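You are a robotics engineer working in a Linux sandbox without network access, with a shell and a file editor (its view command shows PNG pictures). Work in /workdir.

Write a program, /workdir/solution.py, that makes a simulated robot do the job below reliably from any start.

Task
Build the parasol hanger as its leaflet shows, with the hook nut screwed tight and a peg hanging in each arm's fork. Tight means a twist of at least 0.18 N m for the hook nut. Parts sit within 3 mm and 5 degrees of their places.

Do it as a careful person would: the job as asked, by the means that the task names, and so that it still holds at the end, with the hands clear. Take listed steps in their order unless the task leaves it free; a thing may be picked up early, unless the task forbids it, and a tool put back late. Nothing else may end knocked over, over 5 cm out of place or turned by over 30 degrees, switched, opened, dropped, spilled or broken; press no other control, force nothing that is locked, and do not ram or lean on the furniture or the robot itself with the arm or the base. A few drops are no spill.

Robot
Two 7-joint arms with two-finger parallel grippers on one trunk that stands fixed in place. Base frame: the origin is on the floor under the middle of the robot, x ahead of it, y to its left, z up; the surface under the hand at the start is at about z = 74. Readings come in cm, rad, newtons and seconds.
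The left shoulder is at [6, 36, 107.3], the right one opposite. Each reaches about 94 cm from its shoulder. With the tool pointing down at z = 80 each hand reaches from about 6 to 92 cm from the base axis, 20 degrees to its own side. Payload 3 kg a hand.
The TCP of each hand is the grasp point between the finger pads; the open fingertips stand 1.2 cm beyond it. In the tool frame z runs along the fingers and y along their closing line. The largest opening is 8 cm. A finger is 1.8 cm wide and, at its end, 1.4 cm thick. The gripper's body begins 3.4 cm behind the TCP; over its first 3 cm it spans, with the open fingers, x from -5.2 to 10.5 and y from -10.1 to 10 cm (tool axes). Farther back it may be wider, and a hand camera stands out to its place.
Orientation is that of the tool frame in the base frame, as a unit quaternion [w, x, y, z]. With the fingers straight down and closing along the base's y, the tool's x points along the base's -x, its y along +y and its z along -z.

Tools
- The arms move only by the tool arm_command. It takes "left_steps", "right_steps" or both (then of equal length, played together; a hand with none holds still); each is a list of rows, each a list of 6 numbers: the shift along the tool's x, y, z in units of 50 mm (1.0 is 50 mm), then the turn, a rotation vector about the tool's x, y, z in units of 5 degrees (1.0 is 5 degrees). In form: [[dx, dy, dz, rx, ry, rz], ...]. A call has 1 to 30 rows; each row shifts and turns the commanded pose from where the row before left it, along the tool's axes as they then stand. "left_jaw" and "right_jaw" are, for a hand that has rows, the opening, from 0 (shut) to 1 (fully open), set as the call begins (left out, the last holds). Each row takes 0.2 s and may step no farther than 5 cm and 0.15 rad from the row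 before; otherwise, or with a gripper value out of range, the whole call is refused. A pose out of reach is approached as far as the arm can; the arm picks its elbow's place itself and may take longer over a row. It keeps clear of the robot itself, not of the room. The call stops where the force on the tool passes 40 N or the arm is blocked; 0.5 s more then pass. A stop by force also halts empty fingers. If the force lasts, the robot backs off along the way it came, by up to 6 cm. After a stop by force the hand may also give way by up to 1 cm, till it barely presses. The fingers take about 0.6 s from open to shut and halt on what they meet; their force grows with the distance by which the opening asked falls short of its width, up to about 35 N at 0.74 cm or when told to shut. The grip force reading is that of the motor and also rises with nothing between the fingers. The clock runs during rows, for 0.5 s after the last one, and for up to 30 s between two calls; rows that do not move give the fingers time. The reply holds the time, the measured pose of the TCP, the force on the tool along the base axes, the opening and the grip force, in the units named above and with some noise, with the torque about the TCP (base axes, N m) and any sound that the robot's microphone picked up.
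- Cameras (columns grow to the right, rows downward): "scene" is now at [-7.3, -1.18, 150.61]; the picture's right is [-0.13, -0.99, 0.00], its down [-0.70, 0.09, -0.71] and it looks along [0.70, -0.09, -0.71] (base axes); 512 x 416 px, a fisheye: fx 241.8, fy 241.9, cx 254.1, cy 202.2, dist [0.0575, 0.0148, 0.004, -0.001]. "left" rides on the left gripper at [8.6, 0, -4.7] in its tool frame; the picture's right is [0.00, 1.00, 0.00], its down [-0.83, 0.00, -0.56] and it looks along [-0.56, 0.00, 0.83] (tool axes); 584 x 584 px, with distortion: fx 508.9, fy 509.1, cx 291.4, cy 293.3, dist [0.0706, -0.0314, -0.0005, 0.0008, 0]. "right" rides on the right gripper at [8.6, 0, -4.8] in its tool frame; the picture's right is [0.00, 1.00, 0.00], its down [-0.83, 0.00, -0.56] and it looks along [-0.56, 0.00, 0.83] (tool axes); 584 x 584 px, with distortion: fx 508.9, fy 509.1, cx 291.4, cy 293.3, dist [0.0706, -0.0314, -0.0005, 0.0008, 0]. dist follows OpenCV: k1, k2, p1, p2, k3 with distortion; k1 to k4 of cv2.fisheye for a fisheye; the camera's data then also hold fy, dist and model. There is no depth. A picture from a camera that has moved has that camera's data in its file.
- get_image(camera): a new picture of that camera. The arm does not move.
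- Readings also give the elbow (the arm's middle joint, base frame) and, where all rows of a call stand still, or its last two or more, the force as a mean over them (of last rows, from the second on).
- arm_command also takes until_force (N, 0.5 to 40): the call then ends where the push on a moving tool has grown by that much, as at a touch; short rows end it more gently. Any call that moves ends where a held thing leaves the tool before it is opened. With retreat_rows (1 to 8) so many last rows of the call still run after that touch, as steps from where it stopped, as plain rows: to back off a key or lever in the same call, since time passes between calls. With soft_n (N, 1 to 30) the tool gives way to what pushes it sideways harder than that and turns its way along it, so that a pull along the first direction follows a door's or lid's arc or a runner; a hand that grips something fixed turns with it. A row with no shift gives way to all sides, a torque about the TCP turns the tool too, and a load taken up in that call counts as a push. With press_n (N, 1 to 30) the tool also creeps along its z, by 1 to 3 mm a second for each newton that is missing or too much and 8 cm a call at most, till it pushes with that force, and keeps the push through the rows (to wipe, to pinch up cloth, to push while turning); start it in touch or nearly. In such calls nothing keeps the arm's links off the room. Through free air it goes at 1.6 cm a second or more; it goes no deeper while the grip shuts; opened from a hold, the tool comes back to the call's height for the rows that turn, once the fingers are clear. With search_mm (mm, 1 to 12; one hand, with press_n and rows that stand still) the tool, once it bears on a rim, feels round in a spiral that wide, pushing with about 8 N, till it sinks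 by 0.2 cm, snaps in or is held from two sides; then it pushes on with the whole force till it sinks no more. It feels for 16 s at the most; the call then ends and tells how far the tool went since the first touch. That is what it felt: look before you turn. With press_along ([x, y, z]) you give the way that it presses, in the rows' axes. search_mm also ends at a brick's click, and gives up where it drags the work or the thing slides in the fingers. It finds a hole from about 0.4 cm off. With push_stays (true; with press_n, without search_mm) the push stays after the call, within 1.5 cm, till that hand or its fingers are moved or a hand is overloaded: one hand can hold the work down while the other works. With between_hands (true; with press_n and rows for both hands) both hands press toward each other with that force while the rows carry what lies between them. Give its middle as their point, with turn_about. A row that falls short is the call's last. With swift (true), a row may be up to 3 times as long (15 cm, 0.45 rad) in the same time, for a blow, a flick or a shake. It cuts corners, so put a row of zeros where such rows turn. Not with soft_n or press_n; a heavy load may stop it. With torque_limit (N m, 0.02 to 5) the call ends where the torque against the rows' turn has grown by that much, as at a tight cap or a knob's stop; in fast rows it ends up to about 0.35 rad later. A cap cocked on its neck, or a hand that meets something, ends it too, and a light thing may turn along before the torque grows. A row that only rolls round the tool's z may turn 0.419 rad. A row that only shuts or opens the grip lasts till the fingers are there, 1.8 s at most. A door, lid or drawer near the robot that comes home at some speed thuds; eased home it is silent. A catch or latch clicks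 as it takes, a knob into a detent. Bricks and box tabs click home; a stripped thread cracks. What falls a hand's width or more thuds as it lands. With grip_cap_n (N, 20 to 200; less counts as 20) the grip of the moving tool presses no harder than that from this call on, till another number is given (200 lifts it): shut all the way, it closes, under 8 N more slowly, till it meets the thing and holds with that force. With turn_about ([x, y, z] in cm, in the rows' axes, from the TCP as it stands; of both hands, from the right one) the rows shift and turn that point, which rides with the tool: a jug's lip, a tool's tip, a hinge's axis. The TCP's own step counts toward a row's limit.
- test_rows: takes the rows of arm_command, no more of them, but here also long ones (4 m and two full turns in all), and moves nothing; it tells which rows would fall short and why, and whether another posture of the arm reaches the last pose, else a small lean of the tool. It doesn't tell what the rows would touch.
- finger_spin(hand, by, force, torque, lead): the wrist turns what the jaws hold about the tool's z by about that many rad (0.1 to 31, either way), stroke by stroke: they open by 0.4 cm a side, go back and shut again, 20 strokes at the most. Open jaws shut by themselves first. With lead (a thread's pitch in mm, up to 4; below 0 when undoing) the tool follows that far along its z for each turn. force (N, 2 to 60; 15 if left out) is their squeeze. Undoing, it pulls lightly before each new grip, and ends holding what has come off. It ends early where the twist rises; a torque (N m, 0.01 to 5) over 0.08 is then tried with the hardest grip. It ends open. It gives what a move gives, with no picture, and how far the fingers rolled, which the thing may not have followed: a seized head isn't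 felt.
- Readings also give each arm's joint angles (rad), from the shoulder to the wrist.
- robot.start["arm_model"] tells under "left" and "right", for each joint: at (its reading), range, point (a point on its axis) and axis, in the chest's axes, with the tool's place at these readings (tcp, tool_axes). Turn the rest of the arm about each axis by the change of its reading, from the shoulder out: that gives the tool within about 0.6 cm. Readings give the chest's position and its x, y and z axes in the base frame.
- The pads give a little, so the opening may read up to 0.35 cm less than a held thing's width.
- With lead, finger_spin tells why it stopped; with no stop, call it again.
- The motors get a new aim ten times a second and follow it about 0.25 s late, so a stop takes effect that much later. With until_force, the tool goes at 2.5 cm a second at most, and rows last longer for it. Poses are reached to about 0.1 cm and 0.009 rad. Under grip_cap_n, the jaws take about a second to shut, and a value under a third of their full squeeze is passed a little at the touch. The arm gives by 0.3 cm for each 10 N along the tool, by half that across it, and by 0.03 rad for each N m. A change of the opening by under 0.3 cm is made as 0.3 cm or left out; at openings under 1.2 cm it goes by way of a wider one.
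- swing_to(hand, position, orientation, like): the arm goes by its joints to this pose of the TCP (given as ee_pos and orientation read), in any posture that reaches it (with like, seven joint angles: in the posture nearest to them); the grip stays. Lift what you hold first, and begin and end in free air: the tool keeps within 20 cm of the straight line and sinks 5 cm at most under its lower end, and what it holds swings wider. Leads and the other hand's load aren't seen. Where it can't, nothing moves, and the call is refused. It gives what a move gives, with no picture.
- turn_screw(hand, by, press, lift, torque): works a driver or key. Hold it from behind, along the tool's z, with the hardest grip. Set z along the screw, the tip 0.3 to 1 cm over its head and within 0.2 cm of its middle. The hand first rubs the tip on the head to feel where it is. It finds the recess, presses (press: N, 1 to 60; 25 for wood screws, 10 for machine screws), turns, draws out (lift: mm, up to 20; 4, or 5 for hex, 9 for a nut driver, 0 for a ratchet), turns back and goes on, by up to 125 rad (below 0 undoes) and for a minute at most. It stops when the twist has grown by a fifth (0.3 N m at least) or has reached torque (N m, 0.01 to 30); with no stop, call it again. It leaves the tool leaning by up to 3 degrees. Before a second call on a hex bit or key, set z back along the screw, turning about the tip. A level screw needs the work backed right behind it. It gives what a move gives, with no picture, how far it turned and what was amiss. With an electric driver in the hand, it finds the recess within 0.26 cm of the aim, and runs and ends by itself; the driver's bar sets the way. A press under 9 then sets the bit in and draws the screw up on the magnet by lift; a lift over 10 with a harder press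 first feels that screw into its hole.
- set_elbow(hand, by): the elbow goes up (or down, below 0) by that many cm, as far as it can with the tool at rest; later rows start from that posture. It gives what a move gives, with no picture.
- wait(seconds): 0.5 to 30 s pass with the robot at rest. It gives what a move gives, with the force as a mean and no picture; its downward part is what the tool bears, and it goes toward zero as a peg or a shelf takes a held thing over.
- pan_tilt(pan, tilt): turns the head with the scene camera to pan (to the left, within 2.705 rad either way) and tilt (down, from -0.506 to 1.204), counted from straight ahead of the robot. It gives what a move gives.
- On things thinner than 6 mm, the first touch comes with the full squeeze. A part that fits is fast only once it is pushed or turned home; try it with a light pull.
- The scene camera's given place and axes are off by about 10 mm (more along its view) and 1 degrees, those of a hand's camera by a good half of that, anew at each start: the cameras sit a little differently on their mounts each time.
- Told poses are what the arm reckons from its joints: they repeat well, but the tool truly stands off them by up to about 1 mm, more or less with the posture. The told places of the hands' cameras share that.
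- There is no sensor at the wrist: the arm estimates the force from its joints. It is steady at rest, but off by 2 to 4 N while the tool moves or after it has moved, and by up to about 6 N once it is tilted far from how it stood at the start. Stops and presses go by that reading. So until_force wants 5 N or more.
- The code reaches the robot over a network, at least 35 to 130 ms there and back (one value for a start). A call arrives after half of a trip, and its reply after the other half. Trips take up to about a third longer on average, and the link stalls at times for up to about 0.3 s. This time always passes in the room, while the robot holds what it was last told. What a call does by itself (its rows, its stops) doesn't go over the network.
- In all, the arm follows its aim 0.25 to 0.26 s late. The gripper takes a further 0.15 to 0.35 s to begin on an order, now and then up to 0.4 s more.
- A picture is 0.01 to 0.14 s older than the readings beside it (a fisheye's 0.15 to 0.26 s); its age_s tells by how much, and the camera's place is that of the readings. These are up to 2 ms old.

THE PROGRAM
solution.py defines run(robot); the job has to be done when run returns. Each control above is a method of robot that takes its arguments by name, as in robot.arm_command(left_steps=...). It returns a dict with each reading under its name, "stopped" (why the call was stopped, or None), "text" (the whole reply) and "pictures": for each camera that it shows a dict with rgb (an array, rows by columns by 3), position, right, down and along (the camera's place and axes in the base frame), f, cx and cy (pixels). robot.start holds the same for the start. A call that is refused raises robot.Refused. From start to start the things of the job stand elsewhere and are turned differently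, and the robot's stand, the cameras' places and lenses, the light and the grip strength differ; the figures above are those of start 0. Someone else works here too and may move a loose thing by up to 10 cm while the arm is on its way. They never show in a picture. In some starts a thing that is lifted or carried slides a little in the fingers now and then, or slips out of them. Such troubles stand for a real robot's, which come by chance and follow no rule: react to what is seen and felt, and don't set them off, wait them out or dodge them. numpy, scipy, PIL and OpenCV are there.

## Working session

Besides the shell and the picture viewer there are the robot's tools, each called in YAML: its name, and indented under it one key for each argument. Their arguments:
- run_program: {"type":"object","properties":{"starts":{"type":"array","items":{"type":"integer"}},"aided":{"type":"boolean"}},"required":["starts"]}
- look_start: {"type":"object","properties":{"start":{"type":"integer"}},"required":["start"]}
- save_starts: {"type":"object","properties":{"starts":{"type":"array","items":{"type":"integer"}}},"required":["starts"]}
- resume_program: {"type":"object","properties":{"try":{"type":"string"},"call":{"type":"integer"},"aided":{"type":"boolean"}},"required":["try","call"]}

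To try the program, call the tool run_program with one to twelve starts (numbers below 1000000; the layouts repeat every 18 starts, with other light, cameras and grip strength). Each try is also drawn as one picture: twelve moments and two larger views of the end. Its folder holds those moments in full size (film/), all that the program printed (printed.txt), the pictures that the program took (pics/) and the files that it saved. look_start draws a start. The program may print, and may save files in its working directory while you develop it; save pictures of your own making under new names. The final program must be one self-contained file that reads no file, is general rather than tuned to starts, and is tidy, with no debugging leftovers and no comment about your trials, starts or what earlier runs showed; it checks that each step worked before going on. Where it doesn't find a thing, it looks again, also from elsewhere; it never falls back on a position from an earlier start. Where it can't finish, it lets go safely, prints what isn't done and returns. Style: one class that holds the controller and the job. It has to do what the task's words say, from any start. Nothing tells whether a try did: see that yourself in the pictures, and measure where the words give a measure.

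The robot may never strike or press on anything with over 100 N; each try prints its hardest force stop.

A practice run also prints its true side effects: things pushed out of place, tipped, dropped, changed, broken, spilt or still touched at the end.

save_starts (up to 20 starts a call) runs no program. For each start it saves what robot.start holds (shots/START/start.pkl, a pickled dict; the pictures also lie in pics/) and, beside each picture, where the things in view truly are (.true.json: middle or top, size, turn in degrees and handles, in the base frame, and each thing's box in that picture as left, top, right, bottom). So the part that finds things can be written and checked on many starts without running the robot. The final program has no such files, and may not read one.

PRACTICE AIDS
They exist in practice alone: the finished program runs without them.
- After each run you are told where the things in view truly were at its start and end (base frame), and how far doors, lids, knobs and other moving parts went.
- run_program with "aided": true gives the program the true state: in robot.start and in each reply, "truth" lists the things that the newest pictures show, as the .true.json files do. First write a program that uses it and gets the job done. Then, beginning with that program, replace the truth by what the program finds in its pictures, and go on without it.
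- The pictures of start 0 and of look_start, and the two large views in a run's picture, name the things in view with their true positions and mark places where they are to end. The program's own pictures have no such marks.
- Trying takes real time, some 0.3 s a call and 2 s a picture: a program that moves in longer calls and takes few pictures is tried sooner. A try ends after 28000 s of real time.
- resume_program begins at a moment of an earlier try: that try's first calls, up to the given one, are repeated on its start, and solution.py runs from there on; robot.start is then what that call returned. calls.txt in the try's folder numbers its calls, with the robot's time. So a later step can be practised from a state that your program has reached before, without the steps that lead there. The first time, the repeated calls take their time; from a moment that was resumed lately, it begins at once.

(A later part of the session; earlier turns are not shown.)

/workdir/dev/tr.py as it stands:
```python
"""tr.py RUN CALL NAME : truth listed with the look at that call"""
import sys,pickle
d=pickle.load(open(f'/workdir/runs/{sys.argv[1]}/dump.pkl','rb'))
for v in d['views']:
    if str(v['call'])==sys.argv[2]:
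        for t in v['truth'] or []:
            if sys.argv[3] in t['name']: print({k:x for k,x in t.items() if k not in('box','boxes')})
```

```bash
cd /workdir; cat src/60_builder.py | sed -n 420,841p
```

```text
        """The hands and grips that can lift a thing past everything and the extra points, cheapest first."""
        if covered(thing, [other for other in self.loose() if other is not thing]):
            return []
        scene, skin = self.scene([thing, *without], extra, holder), thing.kind.model.skin[::3]
        least = min(scene.tree.query(apply(thing.pose, skin))[0].min() - 0.15, 0.3)
        grips = [grip for grip in grips if tool_room(scene, thing.pose @ grip.entry, grip.opening) > 0 and least < scene.tree.query(
            apply(thing.pose @ grip.entry @ inv(grip.pose), skin), distance_upper_bound=1)[0].min()]
        ways = [backed_off([offset @ thing.pose @ grip.entry for offset in [np.eye(4), *LIFT]]) for grip in grips]
        costs = [grip.cost + self.setbacks(way[-3]) + 3 * meets_holder(scene, way[0], grip.opening) for grip, way in zip(grips, ways)]
        picks = [Record(thing=thing, hand=hand, grip=grip, cost=cost, passing=None) for hand in self.hands if grips
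                 for grip, cost in zip(grips, costs + way_costs(scene, hand.limb, ways, [grip.opening for grip in grips]))]
        return sorted((pick for pick in picks if np.isfinite(pick.cost)), key=lambda pick: pick.cost)

    def carrying_picks(self, thing):
        """Any ways to lift a thing: with skewed grips if there is no good one, and with bolder ones if there is none."""
        grips = thing.kind.grips + carrying_grips(thing, self.table)
        picks = self.picks(thing, grips)
        if not picks or picks[0].cost > 6:
            picks += self.picks(thing, carrying_grips(thing, self.table, SKEWS[1:]))
        if not picks:
            grips += carrying_grips(thing, self.table, ASIDES)
            picks = self.picks(thing, [Record(**{**vars(grip), "cost": grip.cost + 10}) for grip in grips], holder=HOLDER_BASE)
        return sorted(picks, key=lambda pick: pick.cost)

    def trapped(self, thing):
        """Whether the parts that go in before a loose thing will make it hard to lift."""
        pose, ghosts = self.of_kind("foot")[0].pose, []
        for name in STEPS[:min(STEPS.index(thing.kind.name) + (thing.kind.name == "arm"), 3)]:
            kind = self.kinds[name]
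            ghosts += [apply(pose @ offsets[0], kind.model.skin) for offsets in kind.seats]
            pose = pose @ kind.seats[0][0]
        distance = norm(thing.pose[:2, 3] - pose[:2, 3])
        if not ghosts or distance > 45:
            return False
        gone = [other for other in self.of_kind("peg") if other.kind is thing.kind and norm(other.pose[:2, 3] - pose[:2, 3]) > distance]
        picks = self.picks(thing, thing.kind.grips if thing.pose[2, 2] > 0.8 else carrying_grips(thing, self.table), ghosts, gone)
        return not picks or picks[0].cost > (8 if thing.kind.name == "peg" else 5)

    def placing(self, thing, hand, grip, seats):
        """The costs of the seats for a thing that is held in this way."""
        ways = [backed_off(self.stations(seat, grip)) for seat in seats]
        if thing.kind.name == "nut" and seats[0].key:
            ways = [[turn(Z, -angle, seat.parent.pose[:3, 3]) @ way[0] for angle in (90, 140, 190, 140, 90, 45, 0, -10)] + way
                    for seat, way in zip(seats, ways)]
        costs = [seat.cost + self.setbacks(way[-3]) for seat, way in zip(seats, ways)]
        return costs + way_costs(self.scene([thing]), hand.limb, ways, [grip.opening] * len(ways))

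    def direct_plan(self, picks, seats):
        """The cheapest of the picks that leads to one of the seats with the same hand, with that seat."""
        best, known = Record(cost=np.inf), {}
        for pick in sorted(picks, key=lambda pick: pick.cost):
            if pick.cost > best.cost - 0.2 or not seats or len(known) * len(seats) > 3000:
                break
            key = (pick.hand.name, id(pick.grip))
            if key not in known:
                known[key] = self.placing(pick.thing, pick.hand, pick.grip, seats)
            costs = pick.cost + known[key]
            if costs.min() < best.cost:
                best = Record(**{**vars(pick), "cost": costs.min()}, seat=seats[costs.argmin()])
        return best if np.isfinite(best.cost) else None

    def passing_plan(self, picks, seats):
        """A way to bring a thing to one of the seats by passing it from hand to hand."""
        if not picks or not seats:
            return None
        thing, places = picks[0].thing, []
        for hand, grip in product(self.hands, thing.kind.grips):
            if any(pick.hand is not hand for pick in picks):
                costs = self.placing(thing, hand, grip, seats)
                places.append(Record(hand=hand, grip=grip, cost=grip.cost + costs.min(), seat=seats[costs.argmin()]))
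        for pick, place in sorted(product(picks[:40], places), key=lambda pair: pair[0].cost + pair[1].cost):
            if pick.hand is not place.hand and np.isfinite(place.cost):
                place.meeting = self.meeting(pick, place, self.scene([thing]))
                if place.meeting is not None:
                    return Record(**{**vars(pick), "passing": place}, seat=place.seat)
        return None

    def meeting(self, giver, taker, scene):
        """The pose in the air at which one hand can take a part from the other, or None."""
        skin = apply(giver.grip.pose, hand_points(giver.grip.opening))
        if min(hand_room(apply(inv(taker.grip.pose @ shift(z=-back)), skin), taker.grip.opening) for back in (0, 3, 6)) < 0.7:
            return None
        first, second = giver.grip.pose[:3, 2], taker.grip.pose[:3, 2]
        across = unit(second - first) * giver.hand.side
        ahead = unit(first + second + 0.01 * giver.grip.pose[:3, 0])
        level_frame = inv(frame(giver.grip.pose[:3, 3], np.column_stack([np.cross(ahead, across), across, -ahead])))
        poses = [shift(x, y, self.table + z) @ turn(Y, -roll) @ level_frame
                 for x, y, z, roll in product((36, 44, 52), (-10, 0, 10), (14, 22, 30, 38), (0, 30, 60))]
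        costs = np.array([0.1 * pose[2, 3] + self.setbacks(pose @ giver.grip.pose) + self.setbacks(pose @ taker.grip.pose @ shift(z=-7))
                          for pose in poses])
        for side in (giver, taker):
            ways = [[pose @ side.grip.pose @ shift(z=-back) for back in (0, 7, 14)] for pose in poses]
            costs += way_costs(scene, side.hand.limb, ways, [side.grip.opening] * len(ways))
        return poses[costs.argmin()] if np.isfinite(costs.min()) else None

    # ------------------------------------------------------------ handling

    def grasp(self, hand, thing, grip, offset):
        """Measures a thing from an offset before it, goes in and shuts the fingers on it."""
        kind, free = thing.kind, thing is not self.other(hand).held
        self.set_jaws(hand, grip.opening)
        self.travel(hand, offset @ thing.pose @ grip.entry)
        view = self.look(hand)
        result = self.measure(thing, view, kind.spread, kind.twins if free else ())
        if result.support < kind.proof:
            self.lose(thing, "is not where it was")
        planned = thing.pose @ grip.entry
        thing.pose = self.grounded(kind, result.pose, unit(apply(result.pose, kind.model.middle) - view.camera[:3, 3]))
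        goal = thing.pose @ grip.entry
        if not close(planned, goal, 1.5, 10) or tool_room(self.surroundings(hand, thing, HOLDER_BASE), goal, grip.opening) < -0.3:
            raise RuntimeError(f"the {kind.name} needs another grip than was planned")
        self.move(hand, blend(goal, offset @ goal, 0.6))
        self.move(hand, goal, 0.5, until_force=8)
        if close(hand.pose, goal, 0.4, 3):
            self.set_jaws(hand, 0)
            if -0.42 < hand.width - grip.width < 0.32:
                hand.held, hand.grip = thing, Record(**vars(grip))
                return
            self.set_jaws(hand, grip.opening)
        self.move(hand, offset @ goal, 2.5)
        self.lose(thing, "was missed by the fingers")

    def release(self, hand, offset):
        hand.held = None
        self.set_jaws(hand, hand.grip.opening)
        self.move(hand, offset @ hand.aim, 2.5)

    def fetch(self, plan, seats):
        """Lifts a thing as planned and returns the hand that is to take it to one of the seats."""
        self.park(self.other(plan.hand))
        self.grasp(plan.hand, plan.thing, plan.grip, LIFT[-1])
        self.move(plan.hand, LIFT[-1] @ plan.hand.aim, 1.5)
        return self.hand_over(plan.hand, seats) if plan.passing else plan.hand

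    def hand_over(self, hand, seats):
        """Passes the held thing to the other hand, in a grip that suits one of the seats."""
        thing = hand.held
        for _ in range(3):
            plan = self.passing_plan([Record(thing=thing, hand=hand, grip=hand.grip, cost=0)], seats)
            if not plan:
                break
            taker = plan.passing
            self.travel(hand, taker.meeting @ hand.grip.pose)
            self.measure_load(hand, self.look(hand))
            if close(thing.pose, taker.meeting, 1, 6):
                self.grasp(taker.hand, thing, taker.grip, shift(*(-7 * (thing.pose @ taker.grip.pose)[:3, 2])))
                self.release(hand, shift(*(-7 * hand.pose[:3, 2])))
                self.park(hand)
                return taker.hand
        raise RuntimeError(f"the {thing.kind.name} cannot be passed to the other hand")

    def line_up(self, hand, seats):
        """Brings the held part before one of the seats, measures the two there and returns that seat."""
        thing = hand.held
        for _ in range(3):
            costs = self.placing(thing, hand, hand.grip, seats)
            if not np.isfinite(costs.min()):
                break
            seat = seats[costs.argmin()]
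            self.travel(hand, self.stations(seat, hand.grip)[-1])
            view = self.look(hand)
            load = self.measure_load(hand, view)
            if seat.parent.kind:
                if refutes(load, thing):
                    break
                result = self.measure(seat.parent, view, (0.5, 0.5, 0.2, 1.5, 1.5, 3))
                if result.support < seat.parent.kind.proof:
                    self.lose(seat.parent, "is not where it was")
                self.put(seat.parent, result.pose)
                seat.axis = result.pose[:3, 3]
            if close(hand.pose, self.stations(seat, hand.grip)[-1], 0.8, 5):
                return seat
        raise RuntimeError(f"the {thing.kind.name} is held so that it cannot be put in")

    def misplacement(self, thing, seat):
        """How far a part's nose lies off a seat, sideways and upward, and by how many degrees the part is turned."""
        home = seat.parent.pose @ seat.offset
        offset = apply(thing.pose, thing.kind.nose) - apply(home, thing.kind.nose)
        return norm(offset[:2]), offset[2], apart(thing.pose, home)[1]

    def caught(self, hand, seat):
        """Whether a new picture shows the held part's nose inside a seat."""
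        view = self.look(hand)
        load = self.measure_load(hand, view)
        self.track(seat.parent, view)
        limits = (0.5, seat.way[0][2, 3] + 0.35, 9)
        return not refutes(load, hand.held) and np.all(np.less(self.misplacement(hand.held, seat), limits))

    def feel(self, hand):
        """Feels for the opening under the held part, and pushes the part into it."""
        self.follow(hand, [hand.aim] * 3, press_n=12, search_mm=4, press_along=(-hand.aim[2, :3]).tolist())
        hand.aim = hand.pose

    def insert(self, hand, seats):
        """Puts the held part into one of the seats; where it snags, draws it back and aims a little to the other side."""
        thing = hand.held
        for _ in range(4):
            seat = self.line_up(hand, seats)
            _, *way = self.stations(seat, hand.grip)
            for station in way[-2::-1]:
                if not self.move(hand, station, 0.4, until_force=8):
                    break
            caught = self.caught(hand, seat)
            if not caught and thing.kind.name not in ("arm", "peg"):    # these would swing round in the fingers
                self.feel(hand)
                caught = self.caught(hand, seat)
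            if caught:
                thing.seat = seat
                return self.finish(hand)
            miss = apply(inv(seat.parent.pose) @ thing.pose, thing.kind.nose) - apply(seat.offset, thing.kind.nose)
            seat.way = seat.way[:1] + [shift(*np.clip(-0.3 * miss[:2], -0.1, 0.1)) @ offset for offset in seat.way[1:]]
            for station in way[1:]:
                self.move(hand, station, 0.5)
        raise RuntimeError(f"the {thing.kind.name} does not go in")

    def push_home(self, hand):
        """Takes the held part the rest of the way into its seat."""
        thing, seat = hand.held, hand.held.seat
        if thing.kind.name == "peg":
            self.move(hand, self.stations(seat, hand.grip)[1], 0.2, until_force=8)
        self.move(hand, shift(z=-self.misplacement(thing, seat)[1] - thing.kind.push) @ hand.pose, 0.25, until_force=8)
        if thing.kind.name != "peg" and self.misplacement(thing, seat)[1] > 0.3:
            self.feel(hand)

    def tighten(self, hand):
        """Screws the held nut down, half a turn at a stroke, until its twist stops the hand twice running."""
        nut, seat = hand.held, hand.held.seat
        self.move(hand, shift(z=-0.2) @ hand.aim, 0.1, until_force=7)
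        hand.held, hand.grip.opening = None, 5.2
        start, axis, stops = hand.aim, nut.pose[:3, 3], 0

        def turned():
            return (heading(start[:3, 1]) - heading(hand.pose[:3, 1]) + 90) % 360 - 90

        def arc(last):
            angles = np.linspace(turned(), last, int(abs(last - turned()) / (2 if stops else 6.1)) + 2)[1:31]
            return [shift(z=-NUT_LEAD * angle / 180) @ turn(Z, -angle, axis) @ start for angle in angles]

        for _ in range(20):
            begun = turned()
            stops = 0 if self.follow(hand, arc(180), torque_limit=NUT_TWIST) else stops + 1
            reached = turned() - NUT_LAG * (stops > 0)
            seat.offset = seat.offset @ turn(Z, begun - reached)
            nut.pose = seat.parent.pose @ seat.offset
            self.set_jaws(hand, hand.grip.opening)
            if stops == 2:
                return
            if turned() > 170 and not stops:
                reached, axis, hand.aim = 0, seat.axis, hand.pose
                start = shift(*(axis - start[:3, 3])[:2], -NUT_LEAD) @ start
            self.follow(hand, arc(reached))
            self.set_jaws(hand, 0)
            if abs(hand.width - hand.grip.width) > 0.4:
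                break
        self.release(hand, LIFT[-1])
        raise RuntimeError("the nut does not come tight")

    def finish(self, hand):
        """Drives the held part, which has entered its seat, home, lets go of it and checks how it sits."""
        thing, seat = hand.held, hand.held.seat
        if thing.kind.name == "nut":
            self.tighten(hand)
        else:
            self.push_home(hand)
        self.release(hand, shift(z=5))
        view = self.look(hand)
        self.track(seat.parent, view)
        self.confirm(thing, view)
        sideways, upward, angle = self.misplacement(thing, seat)
        seat.home = max(sideways, upward) < (0.3 if thing.kind.name == "peg" else 0.45) and (angle < 5 or thing.kind.name == "nut")
        if thing.kind.name == "nut":
            seat.offset = shift(*seat.offset[:3, 3]) @ turn(Z, heading((inv(seat.parent.pose) @ thing.pose)[:3, 0]))

    def confirm(self, thing, view):
        """Checks that a part which the hand has just left has stayed."""
        result = self.measure(thing, view, (0.3, 0.3, 0.3, 3, 3, 8))
        if not agrees(result, thing):
            self.lose(thing, "did not stay where it was put")
        self.put(thing, self.grounded(thing.kind, result.pose))

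    def set_down(self, hand, spots):
        thing, seat = hand.held, self.line_up(hand, spots)
        home = self.stations(seat, hand.grip)[0]
        self.move(hand, shift(z=1.5) @ home, 0.5, until_force=8)
        self.move(hand, shift(z=-0.1) @ home, 0.15, until_force=6)
        self.release(hand, LIFT[-1])
        self.used_spots.append((thing.number, seat.parent.pose[:2, 3]))
        self.confirm(thing, self.look(hand))

    def put_aside(self, hand):
        """Sets the held thing down on a bare spot: upright if it can, else lying, else just as it is held."""
        thing, grip = hand.held, hand.grip
        if thing.seat:
            return self.release(hand, shift(z=5))
        self.park(self.other(hand))
        hanging = turn(Y, 180) @ inv(grip.pose)
        choices = [(np.eye(4), 0)] + [(way.pose, 0) for way in thing.kind.rests + thing.kind.fallen]
        for pose, height in choices + [(hanging, max(apply(hanging, thing.kind.model.corners)[:, 2].min() + 1.4, 0))]:
            spots = self.spots(thing, pose, height)
            if spots and np.isfinite(self.placing(thing, hand, grip, spots).min()):
                return self.set_down(hand, spots)
        raise RuntimeError(f"there is no place to put the {thing.kind.name} down")

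    # ------------------------------------------------------------ the job

    def restage(self, picks):
        """Moves a thing by one of the picks to a bare spot, upright if it can, and tells whether it did."""
        if not picks:
            return False
        thing, grip = picks[0].thing, picks[0].grip
        for attitude in (np.eye(4), thing.pose, thing.pose @ grip.entry @ inv(grip.pose)):
            spots = self.spots(thing, attitude)
            plan = self.direct_plan(picks, spots) or self.passing_plan(picks, spots)
            if plan:
                self.set_down(self.fetch(plan, spots), spots)
                return True
        return False

    def make_room(self, things):
        """Moves one of some things to a bare spot, or else a loose neighbour, and tells whether it did."""
        wanted = cKDTree(np.vstack([apply(thing.pose, thing.kind.model.skin) for thing in things]))
        gaps = [(wanted.query(apply(thing.pose, thing.kind.model.skin))[0].min(), thing) for thing in self.loose()
                if thing.kind.name != "post" or things[0] is thing]
        return any(self.restage(self.carrying_picks(thing)) for gap, thing in sorted(gaps, key=lambda pair: pair[0]) if gap < 10)

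    def clear_way(self):
        """Moves aside the parts that the growing hanger would trap."""
        waiting = [thing for thing in self.loose() if self.trapped(thing)]
        for _ in range(len(waiting) + 3):
            options = [picks for picks in map(self.carrying_picks, waiting) if picks]
            if options:
                picks = min(options, key=lambda picks: picks[0].cost)
                waiting = [thing for thing in waiting if thing is not picks[0].thing]
                self.restage(picks)
            elif not waiting or not self.make_room(waiting):
                return

    def add(self, name):
        """Puts in one more part of a kind, or moves it or a neighbour so that this can be done."""
        kind, things = self.kinds[name], self.of_kind(name, False)
        seats = self.seats(kind)
        for seat in seats:
            seat.cost = sum(max(25 - apart(seat.parent.pose @ seat.offset, thing.pose)[0], 0) for thing in things) / 10
        plan = self.direct_plan([pick for thing in things for pick in self.picks(thing, kind.grips)], seats)
        for thing in things:
            if not plan and (thing.pose[2, 2] < 0.8 or name == "post"):
                plan = self.passing_plan(self.carrying_picks(thing), seats)
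        if plan:
            self.insert(self.fetch(plan, seats), seats)
        elif not self.make_room(things):
            self.lose(things[0], "cannot be taken where it seems to lie")

    def settle(self, thing):
        """Takes hold again of a part that is in its seat but not home."""
        thing.seat.tries += 1
        plan = self.direct_plan(self.picks(thing, thing.kind.grips), [thing.seat])
        if not plan:
            raise RuntimeError(f"the {thing.kind.name} cannot be taken hold of again")
        self.park(self.other(plan.hand))
        self.grasp(plan.hand, thing, plan.grip, LIFT[-1])
        self.finish(plan.hand)

    def wanting(self):
        """The kinds of parts that are not all in yet, in the leaflet's order."""
        return [name for name in STEPS if len(self.of_kind(name, True)) < self.kinds[name].count]

    def inspect(self):
        """Looks the finished hanger over and tells whether every part is still in its seat."""
        x, y, _ = self.of_kind("foot")[0].pose[:3, 3]
        self.check_hanger([view for hand in self.hands for dx in (-9, 9)
                           for view in self.look_down(hand, x + dx, y + 9 * hand.side, [0, 90 * hand.side, 180])])
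        return not any(thing.lost for thing in self.things)

    def work(self):
        """Does what is most urgent and tells whether the job is done."""
        self.read(self.robot.wait(seconds=0.5))
        wanting, laden = self.wanting(), [hand for hand in self.hands if hand.held]
        proud = [thing for thing in self.things if thing.seat and not thing.seat.home and thing.seat.tries < 2]
        if laden:
            self.put_aside(laden[0])
        elif not self.of_kind("foot"):
            self.take_stock(self.calibrate())
        elif any(thing.lost for thing in self.things):
            self.take_stock(self.survey())
        elif proud:
            self.settle(proud[0])
        elif not wanting:
            return self.inspect()
        elif not self.of_kind(wanting[0], False):
            self.take_stock(self.survey())
        else:
            if wanting[0] in ("post", "hub") or wanting[0] == "arm" and self.cleared < self.surveys:
                self.clear_way()
                self.cleared = self.surveys
            self.add(wanting[0])
        return False

    def attempt(self, action, *arguments):
        try:
            return action(*arguments)
        except (RuntimeError, self.robot.Refused) as mishap:
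            print(f"Mishap: {mishap}")
            self.failed.append(self.goal)

    def build(self):
        """Works until the hanger is built or no headway is made, and leaves the hands empty and clear."""
        most, idle = 0, 0
        while idle < PATIENCE and not self.attempt(self.work):
            seated = sum(thing.seat is not None for thing in self.things)
            most, idle = max(most, seated), 0 if seated > most else idle + 1
        for hand in self.hands:
            if hand.held:
                self.attempt(self.put_aside, hand)
            self.attempt(self.park, hand)
        for name in STEPS:
            home = sum(thing.seat.home and not thing.lost for thing in self.of_kind(name, True))
            if home < self.kinds[name].count:
                print(f"Not done: {home} of {self.kinds[name].count} of the part '{name}' known to be home")


def run(robot):
    HangerBuilder(robot).build()
```

```bash
cd /workdir; wc -l runs/024_start38/log.txt; dev/lg 024_start38 550 680 170 | head -150
```

```text
1079 runs/024_start38/log.txt
 #550 1138.4 swing r [27.98, -50.05, 116.03] F [0.2, -0.8, -1.9] Tz -0.19 w 8.01 dq 0.00
> grasp left arm[45.17 -20.19 74.58|83.5 -1.3 -104.9] grip[8.62 0.68 1.02|-90.0 0.0 178.7] [0.00 0.00 7.00|0.0 0.0 0.0]
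 #551 1139.6 l 1 {'left_jaw': np.float64(0.4949999999999999)} [28.0, 49.98, 116.0] F [-0.7, 1.0, -0.6] Tz -0.05 w 3.95 
 #554 1145.1 swing l [41.97, -28.25, 82.52] F [-0.5, 0.7, -0.7] Tz -0.06 w 3.95 dq 0.03
 = measure arm[45.17 -20.19 74.58|83.5 -1.3 -104.9] -> fit[45.28 -19.91 74.92|89.1 -1.1 -104.8] sup 0.77 n352
!!! Mishap: the arm needs another grip than was planned
CHECKPOINT 556
> clear_way
> add arm
 = direct_plan (0) -> None 0.0s
 = passing_plan (24) -> plan(arm[45.22 -20.07 74.62|89.1 -1.1 -104.8] right [2.02 1.01 1.02|90.0 0.0 10.9] cost 9.6 ('[6.00 0.00 2.41|180.0 -24.0 180.0]', '[45.60 -0.78 9
 #560 1160.0 swing l [27.98, 50.03, 116.04] F [0.6, -0.3, -1.2] Tz -0.02 w 3.95 dq 0.00
> grasp right arm[45.22 -20.07 74.62|89.1 -1.1 -104.8] grip[2.02 1.01 1.02|90.0 0.0 10.9] [0.00 0.00 7.00|0.0 0.0 0.0]
 #561 1161.4 r 1 {'right_jaw': np.float64(0.445)} [28.0, -50.0, 116.01] F [0.9, -1.5, -1.7] Tz -0.24 w 3.53 
 #563 1165.0 swing r [43.73, -21.69, 82.66] F [-0.2, -0.3, -1.9] Tz -0.16 w 3.53 dq 0.02
 = measure arm[45.22 -20.07 74.62|89.1 -1.1 -104.8] -> fit[45.12 -20.30 74.64|90.2 -3.0 -104.9] sup 0.95 n297
 #566 1167.7 r 1 [43.64, -21.93, 79.96] F [-0.1, -0.3, 0.0] Tz 0.03 w 3.53 
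 #567 1170.3 r 9 {'uf': 8} [43.65, -21.98, 76.22] F [0.2, -0.1, -0.3] Tz -0.04 w 3.53 STOP9
 #568 1171.6 r 3 [43.58, -21.93, 82.71] F [-0.1, -1.9, -1.6] Tz -0.3 w 3.53 
!!! Mishap: the arm was missed by the fingers
CHECKPOINT 568
> survey
 #570 1173.9 l 1 {'left_jaw': 1.0} [28.0, 50.03, 116.03] F [-0.7, 0.8, -1.5] Tz -0.09 w 7.95 
 #571 1175.3 r 1 {'right_jaw': 1.0} [43.6, -21.92, 82.69] F [-0.1, -1.8, -1.7] Tz -0.29 w 7.98 
 #607 1227.6 swing r [39.24, -19.17, 116.63] F [0.8, -0.2, -2.1] Tz -0.25 w 7.98 dq 0.01
> take_stock (10)
 = measure arm[61.02 2.42 89.30|-0.1 0.1 90.2] -> fit[61.01 2.52 89.65|-0.3 0.8 90.9] sup 0.85 n234
 = measure arm[59.96 1.98 89.30|-0.1 0.1 135.2] -> fit[59.87 2.03 89.80|2.1 0.9 135.4] sup 0.82 n240
 = measure arm[62.53 0.93 89.31|-0.1 -0.1 0.2] -> fit[62.58 1.05 89.69|-1.2 0.8 0.9] sup 0.75 n261
 = measure arm[62.08 1.99 89.30|-0.1 -0.1 45.2] -> fit[62.20 2.16 89.81|-0.6 0.7 45.5] sup 0.85 n225
 = measure arm[61.03 -0.58 89.30|0.1 -0.1 -89.8] -> fit[61.01 -0.66 89.71|0.4 1.1 -89.6] sup 0.87 n245
 = measure arm[59.53 0.92 89.30|0.1 0.1 -179.8] -> fit[59.54 0.95 89.65|1.1 0.9 -180.0] sup 0.86 n243
 = measure arm[62.09 -0.13 89.31|0.1 -0.1 -44.8] -> fit[62.18 -0.18 89.61|0.3 1.0 -44.4] sup 0.77 n286
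 STOCK table 74.08 leaflet[82.33 0.85 74.08|0.0 0.0 -0.1] foot[61.06 0.91 74.03|-0.1 -0.1 0.2] arm[61.02 2.42 89.30|-0.1 0.1 90.2]* arm[59.96 1.98 89.30|-0.1 0.1 135.2]* 
CHECKPOINT 609
> clear_way
> add arm
 = direct_plan (0) -> None 0.0s
 = passing_plan (24) -> plan(arm[45.20 -20.24 74.61|90.4 -2.7 -104.9] right [2.05 0.97 1.02|90.0 0.0 9.3] cost 13.0 ('[6.00 0.00 2.41|180.0 -24.0 180.0]', '[37.59 -10.78 
> grasp right arm[45.20 -20.24 74.61|90.4 -2.7 -104.9] grip[2.05 0.97 1.02|90.0 0.0 9.3] [0.00 0.00 7.00|0.0 0.0 0.0]
 #611 1257.7 r 1 {'right_jaw': np.float64(0.445)} [39.26, -19.14, 116.68] F [0.9, -0.2, -2.4] Tz -0.33 w 3.58 
 #613 1261.2 swing r [43.75, -21.88, 82.66] F [-0.5, -1.6, -1.0] Tz 0.0 w 3.58 dq 0.01
 = measure arm[45.20 -20.24 74.61|90.4 -2.7 -104.9] -> fit[45.13 -20.31 74.66|90.6 -3.0 -104.9] sup 0.95 n300
 #616 1263.8 r 1 [43.61, -21.9, 79.85] F [-0.5, -1.5, -0.7] Tz -0.17 w 3.58 
 #617 1266.4 r 9 {'uf': 8} [43.62, -21.94, 76.18] F [0.3, -1.0, -1.0] Tz -0.11 w 3.58 STOP9
 #618 1267.6 r 3 [43.49, -21.97, 82.67] F [0.1, -0.3, -1.6] Tz -0.43 w 3.58 
!!! Mishap: the arm was missed by the fingers
CHECKPOINT 618
> survey
 #620 1269.5 l 1 {'left_jaw': 1.0} [28.03, 49.99, 116.01] F [-1.1, 0.3, -1.8] Tz -0.02 w 7.95 
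 #621 1271.2 r 1 {'right_jaw': 1.0} [43.52, -21.95, 82.66] F [0.1, -0.3, -1.5] Tz -0.45 w 7.98 
 #659 1325.5 swing r [48.25, -17.1, 116.68] F [2.0, -0.2, -2.7] Tz -0.12 w 7.98 dq 0.06
> take_stock (10)
 = measure arm[61.03 2.42 89.37|0.0 -0.1 90.2] -> fit[61.02 2.57 89.60|-0.0 0.2 90.5] sup 0.71 n185
 = measure arm[59.97 1.98 89.37|-0.0 -0.0 135.2] -> fit[59.97 2.10 89.60|0.4 0.1 135.2] sup 0.63 n283
 = measure arm[62.54 0.93 89.37|0.1 0.0 0.2] -> fit[62.57 0.99 89.37|-0.6 0.8 0.9] sup 0.83 n251
 = measure arm[62.09 1.99 89.37|0.0 -0.0 45.2] -> fit[62.05 2.12 89.90|-0.8 0.2 45.7] sup 0.82 n298
 = measure arm[61.04 -0.58 89.36|-0.0 0.1 -89.8] -> fit[61.05 -0.59 89.65|-0.4 1.0 -89.4] sup 0.89 n188
 = measure arm[59.54 0.92 89.37|-0.1 -0.0 -179.8] -> fit[59.51 0.93 89.76|0.7 1.4 -179.7] sup 0.80 n258
 = measure arm[62.10 -0.13 89.36|0.0 0.0 -44.8] -> fit[62.06 -0.14 89.65|0.5 0.7 -44.6] sup 0.89 n302
 STOCK table 74.08 leaflet[82.33 0.85 74.08|0.0 0.0 -0.1] foot[61.04 0.94 74.10|0.1 0.0 0.2] arm[61.03 2.42 89.37|0.0 -0.1 90.2]* arm[59.97 1.98 89.37|-0.0 -0.0 135.2]* a
CHECKPOINT 661
> clear_way
> restage (22)
 = direct_plan (22) -> None 2.6s
 = passing_plan (22) -> plan(arm[45.17 -20.22 74.59|86.6 -1.3 -104.9] right [2.03 1.13 1.02|90.0 0.0 10.7] cost 19.6 ('[6.00 0.00 2.41|180.0 -24.0 180.0]', '[45.62 -0.70 
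> grasp right arm[45.17 -20.22 74.59|86.6 -1.3 -104.9] grip[2.03 1.13 1.02|90.0 0.0 10.7] [0.00 0.00 7.00|0.0 0.0 0.0]
 #663 1363.8 r 1 {'right_jaw': np.float64(0.445)} [48.25, -17.09, 116.69] F [2.3, -0.4, -2.9] Tz -0.15 w 3.56 
 #665 1367.4 swing r [43.74, -21.9, 82.79] F [0.7, -0.6, -1.9] Tz -0.21 w 3.56 dq 0.02
 = measure arm[45.17 -20.22 74.59|86.6 -1.3 -104.9] -> fit[45.11 -20.30 74.63|89.5 -3.2 -104.8] sup 0.93 n298
 #668 1369.9 r 1 [43.56, -21.88, 80.08] F [-0.3, -0.7, -1.4] Tz -0.11 w 3.56 
 #669 1372.5 r 9 {'uf': 8} [43.69, -21.96, 76.23] F [0.4, -0.6, -1.1] Tz -0.05 w 3.56 STOP9
 #670 1373.7 r 1 {'right_jaw': 0.0} [43.7, -21.95, 76.27] F [0.3, -0.5, 0.4] Tz -0.15 w 0.0 
 #671 1374.9 r 1 {'right_jaw': np.float64(0.445)} [43.62, -22.01, 76.22] F [-0.7, -1.2, 0.2] Tz -0.08 w 3.61 
 #672 1376.2 r 3 [43.6, -21.92, 82.78] F [0.9, -0.8, -1.8] Tz -0.31 w 3.61 
!!! Mishap: the arm was missed by the fingers
Traceback (most recent call last):
 File "solution.py", line 1693, in attempt
 return action(*arguments)
 File "solution.py", line 1799, in g
 return f(self, *a, **k)
 File "solution.py", line 1686, in work
 self.clear_way()
 ~~~~~~~~~~~~~~^^
 File "solution.py", line 1768, in g
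 r = f(self, *a, **k)
 File "solution.py", line 1627, in clear_way
 self.restage(picks)
 ~~~~~~~~~~~~^^^^^^^
 File "solution.py", line 1768, in g
 r = f(self, *a, **k)
 File "solution.py", line 1608, in restage
 self.set_down(self.fetch(plan, spots), spots)
 ~~~~~~~~~~^^^^^^^^^^^^^
 File "solution.py", line 1424, in fetch
 self.grasp(plan.hand, plan.thing, plan.grip, LIFT[-1])
 ~~~~~~~~~~^^^^^^^^^^^^^^^^^^^^^^^^^^^^^^^^^^^^^^^^^^^^
 File "solution.py", line 1768, in g
 r = f(self, *a, **k)
 File "solution.py", line 1414, in grasp
 self.lose(thing, "was missed by the fingers")
 ~~~~~~~~~^^^^^^^^^^^^^^^^^^^^^^^^^^^^^^^^^^^^
 File "solution.py", line 962, in lose
 raise RuntimeError(f"the {thing.kind.name} {how}")
RuntimeError: the arm was missed by the fingers

During handling of the above exception, another exception occurred:

Traceback (most recent call last):
 File "solution.py", line 1819, in run
 b = HangerBuilder(Proxy(robot)); b.robot.h = 'left'; MAIN(b)
 ~~~~^^^
 File "solution.py", line 1825, in MAIN
 def MAIN(b): b.build()
 ~~~~~~~^^
 File "solution.py", line 1701, in build
 while idle < PATIENCE and not self.attempt(self.work):
 ~~~~~~~~~~~~^^^^^^^^^^^
 File "solution.py", line 1695, in attempt
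 print(f"Mishap: {mishap}")
 ~~~~~^^^^^^^^^^^^^^^^^^^^^
 File "solution.py", line 1806, in print
 if not k and len(MISHAPS) > 5 and len(set(MISHAPS[-6:])) <= 2 and STOP: raise KeyboardInterrupt
 ^^^^^^^^^^^^^^^^^^^^^^^
KeyboardInterrupt

END real 1777 cpu 457
 leaflet[82.33 0.85 74.08|0.0 0.0 -0.1] False False None
 foot[61.04 0.94 74.10|0.1 0.0 0.2] False False None
 arm[61.03 2.42 89.37|0.0 -0.1 90.2] True False True
 arm[59.97 1.98 89.37|-0.0 -0.0 135.2] True False True
 arm[62.54 0.93 89.37|0.1 0.0 0.2] True False True
 arm[62.09 1.99 89.37|0.0 -0.0 45.2] True False True
 arm[61.04 -0.58 89.36|-0.0 0.1 -89.8] True False True
 arm[59.54 0.92 89.37|-0.1 -0.0 -179.8] True False True
 arm[62.10 -0.13 89.36|0.0 0.0 -44.8] True False True
 hub[61.04 0.92 89.05|-0.1 -0.0 -179.8] True False True
 post[61.04 0.94 75.25|0.1 0.0 0.2] True False True
 arm[45.11 -20.30 74.60|89.5 -3.2 -104.8] False True None
 nut[27.06 11.62 75.78|-98.6 -5.8 -161.9] False False None
 peg[77.60 -20.61 74.71|-1.3 0.7 84.0] False False None
 peg[76.60 -28.95 74.70|-1.3 0.5 82.6] False False None
 peg[77.95 -16.40 74.68|-0.4 0.3 83.7] False False None
 peg[77.12 -24.71 74.74|-1.5 -0.2 81.9] False False None
 peg[72.13 -28.37 74.72|-0.5 0.1 84.1] False False None
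 peg[73.16 -20.01 74.67|-0.7 0.0 84.2] False False None
 peg[73.54 -15.88 74.53|-0.1 0.5 83.2] False False None
 peg[72.62 -24.15 74.73|-0.3 -0.3 83.6] False False None
 disc[33.51 -7.84 74.17|-1.5 -1.0 1.7] False False None
```

```bash
cd /workdir; dev/lg 024_start38 1 165 190 | grep -v '^ = measure' | head -120; dev/tr.py 024_start38 560 arm | head -20
```

```text
> calibrate
> survey
 #2 2.7 l 1 {'left_jaw': 1.0} [59.4, 16.71, 102.17] F [0.0, -0.1, 0.0] Tz -0.04 w 8.01 
 #3 3.5 r 1 {'right_jaw': 1.0} [52.64, -31.36, 100.07] F [0.0, -0.1, 0.0] Tz 0.0 w 8.01 
 #45 64.7 swing r [56.95, -8.21, 107.24] F [1.3, 0.1, -1.3] Tz 0.26 w 8.01 dq 0.13
 #48 67.1 r 1 {'right_jaw': 0.5} [56.94, -8.19, 107.23] F [1.4, 0.3, -1.4] Tz 0.26 w 4.0 
 #51 69.9 r 1 {'right_jaw': 1.0} [56.95, -8.19, 107.23] F [1.4, 0.2, -1.2] Tz 0.26 w 8.01 
 #55 79.0 swing l [56.95, 8.67, 107.29] F [-0.9, -0.2, -0.2] Tz 0.15 w 8.01 dq 0.07
 #58 81.6 l 1 {'left_jaw': 0.5} [56.94, 8.69, 107.3] F [-0.9, -0.2, -0.1] Tz 0.17 w 4.0 
 #61 84.3 l 1 {'left_jaw': 1.0} [56.94, 8.69, 107.3] F [-0.8, -0.2, -0.1] Tz 0.15 w 8.01 
> take_stock (12)
 STOCK table 74.08 leaflet[82.33 0.85 74.08|0.0 0.0 -0.1] foot[61.07 0.93 74.09|0.0 -0.1 -0.4] arm[65.17 -40.76 74.04|-0.3 -0.4 -11.1] arm[44.12 -19.41 74.59|85.9 -1.5 -113.9] arm[31.70 -0.4
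CHECKPOINT 61
> clear_way
> restage (56)
 = direct_plan (56) -> plan(disc[73.59 16.85 74.11|0.3 -0.5 18.9] left [-0.00 0.00 1.42|180.0 0.1 110.0] cost 1.9 None) 0.3s
> grasp left disc[73.59 16.85 74.11|0.3 -0.5 18.9] grip[-0.00 0.00 1.42|180.0 0.1 110.0] [0.00 0.00 7.00|0.0 0.0 0.0]
 #63 135.5 l 1 {'left_jaw': np.float64(0.925)} [56.94, 8.69, 107.3] F [-0.9, -0.1, -0.1] Tz 0.16 w 7.39 
 #64 139.2 swing l [73.57, 16.86, 82.51] F [-1.7, -0.6, -0.1] Tz 0.08 w 7.39 dq 0.01
 #67 141.7 l 1 [73.45, 16.88, 79.83] F [-1.1, -0.2, -0.3] Tz 0.07 w 7.39 
 #68 144.1 l 9 {'uf': 8} [73.35, 16.9, 75.49] F [-0.2, -1.1, -0.1] Tz 0.04 w 7.39 
 #69 145.8 l 1 {'left_jaw': 0.0} [73.35, 16.93, 75.45] F [-0.3, -0.9, 0.2] Tz 0.05 w 5.66 
 #70 147.4 l 5 [73.27, 16.9, 82.49] F [-0.3, -0.7, -1.9] Tz -0.05 w 5.66 
> set_down left (54)
 #71 150.0 swing l [33.45, -7.96, 86.51] F [0.7, 0.1, -1.4] Tz 0.05 w 5.66 dq 0.01
 #72 152.4 l 9 {'uf': 10} [33.49, -7.88, 82.45] F [-0.6, -0.9, 0.8] Tz 0.12 w 5.66 
 = line_up left -> seat[33.50 -7.90 74.08|0.0 0.0 0.0] 1.9s
 #75 158.1 l 12 {'uf': 8} [33.52, -7.78, 76.81] F [-0.3, -0.5, 1.3] Tz 0.12 w 5.66 
 #76 161.3 l 11 {'uf': 6} [33.48, -7.82, 75.44] F [-0.2, -1.1, 0.0] Tz 0.08 w 5.66 STOP11
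> release left [0.00 0.00 7.00|0.0 0.0 0.0]
 #77 162.7 l 1 {'left_jaw': np.float64(0.925)} [33.49, -7.82, 75.44] F [-0.1, -1.0, 0.1] Tz 0.1 w 7.36 
 #78 163.9 l 3 [33.46, -7.69, 82.46] F [-0.4, -1.2, -0.6] Tz 0.01 w 7.36 
> confirm disc[33.49 -7.96 74.11|0.0 -0.0 0.1] 
> restage (19)
 = direct_plan (19) -> None 1.1s
 = passing_plan (19) -> None 1.2s
 = direct_plan (19) -> plan(nut[76.42 -1.19 75.80|-99.4 -8.7 153.4] right [0.15 -2.00 1.00|90.0 0.0 -159.2] cost 4.0 None) 1.2s
 #82 187.4 swing l [27.97, 50.02, 116.02] F [0.9, -0.9, -0.6] Tz 0.03 w 7.36 dq 0.00
> grasp right nut[76.42 -1.19 75.80|-99.4 -8.7 153.4] grip[0.15 -2.00 1.00|90.0 0.0 -159.2] [0.00 0.00 7.00|0.0 0.0 0.0]
 #83 188.8 r 1 {'right_jaw': np.float64(0.45)} [28.02, -50.01, 116.02] F [1.1, -0.8, -1.4] Tz -0.07 w 3.61 
 #86 194.4 swing r [75.92, -2.34, 84.61] F [0.5, 0.0, -0.3] Tz -0.15 w 3.61 dq 0.04
 #89 197.2 r 1 [75.89, -2.43, 81.91] F [-0.2, -0.4, -0.8] Tz -0.1 w 3.61 
 #90 199.6 r 9 {'uf': 8} [75.82, -2.53, 77.59] F [0.4, 0.1, -0.1] Tz 0.08 w 3.61 
 #91 200.8 r 1 {'right_jaw': 0.0} [75.84, -2.53, 77.64] F [1.1, 0.5, 1.1] Tz 0.1 w 2.02 
 #92 202.4 r 5 [75.78, -2.57, 84.6] F [-0.1, -1.2, -1.3] Tz -0.07 w 2.02 
> set_down right (54)
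 #94 206.1 swing r [27.55, 10.45, 88.67] F [1.3, -0.2, -0.3] Tz -0.01 w 2.02 dq 0.01
 #95 208.3 r 8 {'uf': 10} [27.6, 10.45, 84.55] F [1.1, -1.1, -1.6] Tz 0.21 w 2.02 
 = line_up right -> seat[27.08 11.62 75.80|-99.4 -8.7 -161.6] 2.9s
 #98 214.9 r 11 {'uf': 8} [27.53, 10.3, 79.1] F [0.3, -0.9, -1.7] Tz 0.05 w 2.02 
 #99 218.0 r 11 {'uf': 6} [27.57, 10.38, 77.62] F [0.1, -1.3, -0.5] Tz 0.09 w 2.02 STOP11
> release right [0.00 0.00 7.00|0.0 0.0 0.0]
 #100 219.2 r 1 {'right_jaw': np.float64(0.45)} [27.57, 10.38, 77.62] F [0.3, -1.0, -1.1] Tz 0.09 w 3.61 
 #101 220.4 r 3 [27.52, 10.32, 84.69] F [1.0, -0.2, -0.7] Tz -0.16 w 3.61 
> confirm nut[27.10 11.61 75.80|-99.2 -8.8 -161.7] 
> restage (80)
 = direct_plan (80) -> plan(arm[44.78 3.36 74.07|6.8 -0.2 149.5] left [4.00 0.00 2.15|180.0 0.0 180.0] cost 4.9 None) 10.5s
 #106 255.0 swing r [28.01, -49.93, 116.03] F [1.3, 0.0, -1.2] Tz -0.09 w 3.61 dq 0.00
> grasp left arm[44.78 3.36 74.07|6.8 -0.2 149.5] grip[4.00 0.00 2.15|180.0 0.0 180.0] [0.00 0.00 7.00|0.0 0.0 0.0]
 #107 256.4 l 1 {'left_jaw': 0.3} [28.01, 50.02, 116.01] F [-0.6, 0.6, -0.7] Tz -0.05 w 2.38 
 #109 261.6 swing l [41.45, 5.61, 83.25] F [-0.1, 0.4, 1.1] Tz 0.04 w 2.38 dq 0.04
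 #112 264.4 l 1 [41.59, 5.61, 80.41] F [-0.9, -1.0, 0.3] Tz 0.0 w 2.38 
 #113 266.8 l 9 {'uf': 8} [41.57, 5.58, 76.14] F [-0.6, -0.6, 1.5] Tz -0.05 w 2.38 
 #114 268.0 l 1 {'left_jaw': 0.0} [41.55, 5.57, 76.17] F [-0.8, -0.7, 1.2] Tz -0.04 w 0.5 
 #115 269.6 l 5 [41.56, 5.61, 83.17] F [-0.8, -0.8, -0.9] Tz -0.1 w 0.5 
> set_down left (54)
 #118 274.4 swing l [38.32, -13.84, 83.19] F [-0.2, -0.2, -0.7] Tz -0.03 w 0.5 dq 0.00
 = line_up left -> seat[41.21 -10.99 74.04|0.0 0.0 -135.0] 1.8s
 #121 280.2 l 12 {'uf': 8} [38.37, -13.97, 77.47] F [-0.9, 0.9, 1.5] Tz 0.09 w 0.5 
 #122 283.3 l 11 {'uf': 6} [38.4, -14.02, 76.18] F [-1.5, 0.3, 1.6] Tz -0.03 w 0.5 STOP11
> release left [0.00 0.00 7.00|0.0 0.0 0.0]
 #123 284.5 l 1 {'left_jaw': 0.3} [38.36, -14.0, 76.13] F [-1.2, 0.1, 0.7] Tz -0.04 w 2.41 
 #124 285.7 l 3 [38.36, -14.02, 83.15] F [0.0, 0.0, -1.8] Tz -0.09 w 2.41 
> confirm arm[41.22 -11.18 74.15|0.4 -0.7 -135.3] 
> restage (21)
 = direct_plan (21) -> plan(arm[60.96 38.12 74.04|0.0 0.0 -79.0] left [0.30 0.00 2.15|180.0 -0.0 0.0] cost 5.4 None) 1.8s
> grasp left arm[60.96 38.12 74.04|0.0 0.0 -79.0] grip[0.30 0.00 2.15|180.0 -0.0 0.0] [0.00 0.00 7.00|0.0 0.0 0.0]
 #127 305.8 l 1 {'left_jaw': np.float64(0.32875)} [38.37, -14.05, 83.19] F [0.1, 0.0, -1.3] Tz -0.08 w 2.72 
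 #128 310.8 swing l [60.97, 37.8, 91.23] F [-0.6, -1.0, -0.1] Tz 0.04 w 2.72 dq 0.00
 #129 311.8 l 2 [61.01, 37.76, 87.22] F [-0.7, -0.4, 0.7] Tz -0.14 w 2.72 
 #130 314.0 l 8 {'uf': 10} [61.05, 37.8, 83.17] F [-1.6, -0.1, 0.8] Tz 0.08 w 2.72 
 #133 316.5 l 1 [60.96, 37.59, 80.41] F [-1.1, 0.5, 0.1] Tz -0.01 w 2.72 
 #134 319.0 l 9 {'uf': 8} [61.02, 37.61, 76.17] F [-1.9, -0.1, 0.2] Tz 0.05 w 2.72 
 #135 320.2 l 1 {'left_jaw': 0.0} [61.01, 37.61, 76.16] F [-1.9, -0.1, 0.3] Tz 0.06 w 0.95 
 #136 321.8 l 5 [60.93, 37.55, 83.13] F [-0.6, 0.1, -1.4] Tz 0.02 w 0.95 
> set_down left (54)
 #137 323.1 l 1 [60.94, 37.47, 87.07] F [-1.0, 0.0, -0.7] Tz -0.11 w 0.95 
 #140 328.2 swing l [25.38, -12.05, 83.18] F [-1.1, 0.4, 0.1] Tz 0.02 w 0.95 dq 0.03
 = line_up left -> seat[25.40 -12.29 74.04|0.0 0.0 90.0] 2.7s
 #143 334.6 l 12 {'uf': 8} [25.42, -11.84, 77.53] F [-1.2, -0.4, 0.9] Tz 0.01 w 0.95 
 #144 337.7 l 11 {'uf': 6} [25.42, -11.91, 76.17] F [-1.5, 0.0, 0.6] Tz 0.0 w 0.95 STOP11
> release left [0.00 0.00 7.00|0.0 0.0 0.0]
 #145 338.9 l 1 {'left_jaw': np.float64(0.32875)} [25.42, -11.9, 76.17] F [-1.6, -0.2, 0.1] Tz 0.0 w 2.66 
 #146 340.1 l 3 [25.37, -11.85, 83.22] F [-1.0, -1.0, -1.8] Tz -0.02 w 2.66 
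> confirm arm[25.37 -12.39 74.17|0.3 0.2 89.7] 
> restage (20)
 = direct_plan (20) -> None 1.3s
 = passing_plan (20) -> plan(arm[44.12 -19.41 74.59|85.9 -1.5 -113.9] left [2.03 1.15 1.02|90.0 0.0 10.5] cost 7.4 ('[6.00 0.00 2.41|180.0 -24.0 180.0]', '[50.38 -9.32 86.24|47.0 -9.1 -24.0]
> grasp left arm[44.12 -19.41 74.59|85.9 -1.5 -113.9] grip[2.03 1.15 1.02|90.0 0.0 10.5] [0.00 0.00 7.00|0.0 0.0 0.0]
 #149 363.1 l 1 {'left_jaw': np.float64(0.445)} [25.37, -11.85, 83.19] F [-1.0, -0.8, -1.7] Tz 0.01 w 3.56 
 #150 366.7 swing l [42.48, -20.92, 82.83] F [-1.3, 0.7, -0.5] Tz 0.06 w 3.56 dq 0.03
 #153 369.3 l 1 [42.54, -20.88, 80.09] F [-1.1, -0.2, -0.2] Tz 0.07 w 3.56 
 #154 371.9 l 9 {'uf': 8} [42.5, -20.95, 76.23] F [-0.8, -1.2, 1.0] Tz 0.13 w 3.56 STOP9
 #155 373.3 l 1 {'left_jaw': 0.0} [42.51, -20.94, 76.28] F [-1.0, -0.2, 1.7] Tz 0.03 w 0.0 
 #156 374.7 l 1 {'left_jaw': np.float64(0.445)} [42.47, -20.96, 76.28] F [-1.7, -0.9, 2.6] Tz -0.02 w 3.58 
 #157 375.9 l 3 [42.5, -20.9, 82.88] F [-0.7, -0.4, -1.2] Tz -0.01 w 3.61 
!!! Mishap: the arm was missed by the fingers
CHECKPOINT 157
> survey
 #159 378.4 l 1 {'left_jaw': 1.0} [42.51, -20.91, 82.89] F [-0.8, -0.2, -1.0] Tz 0.01 w 8.01 
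 #160 380.6 r 1 {'right_jaw': 1.0} [27.95, -49.98, 116.02] F [0.2, -0.1, 0.5] Tz -0.23 w 7.98 bash: dev/tr.py: Permission denied
```

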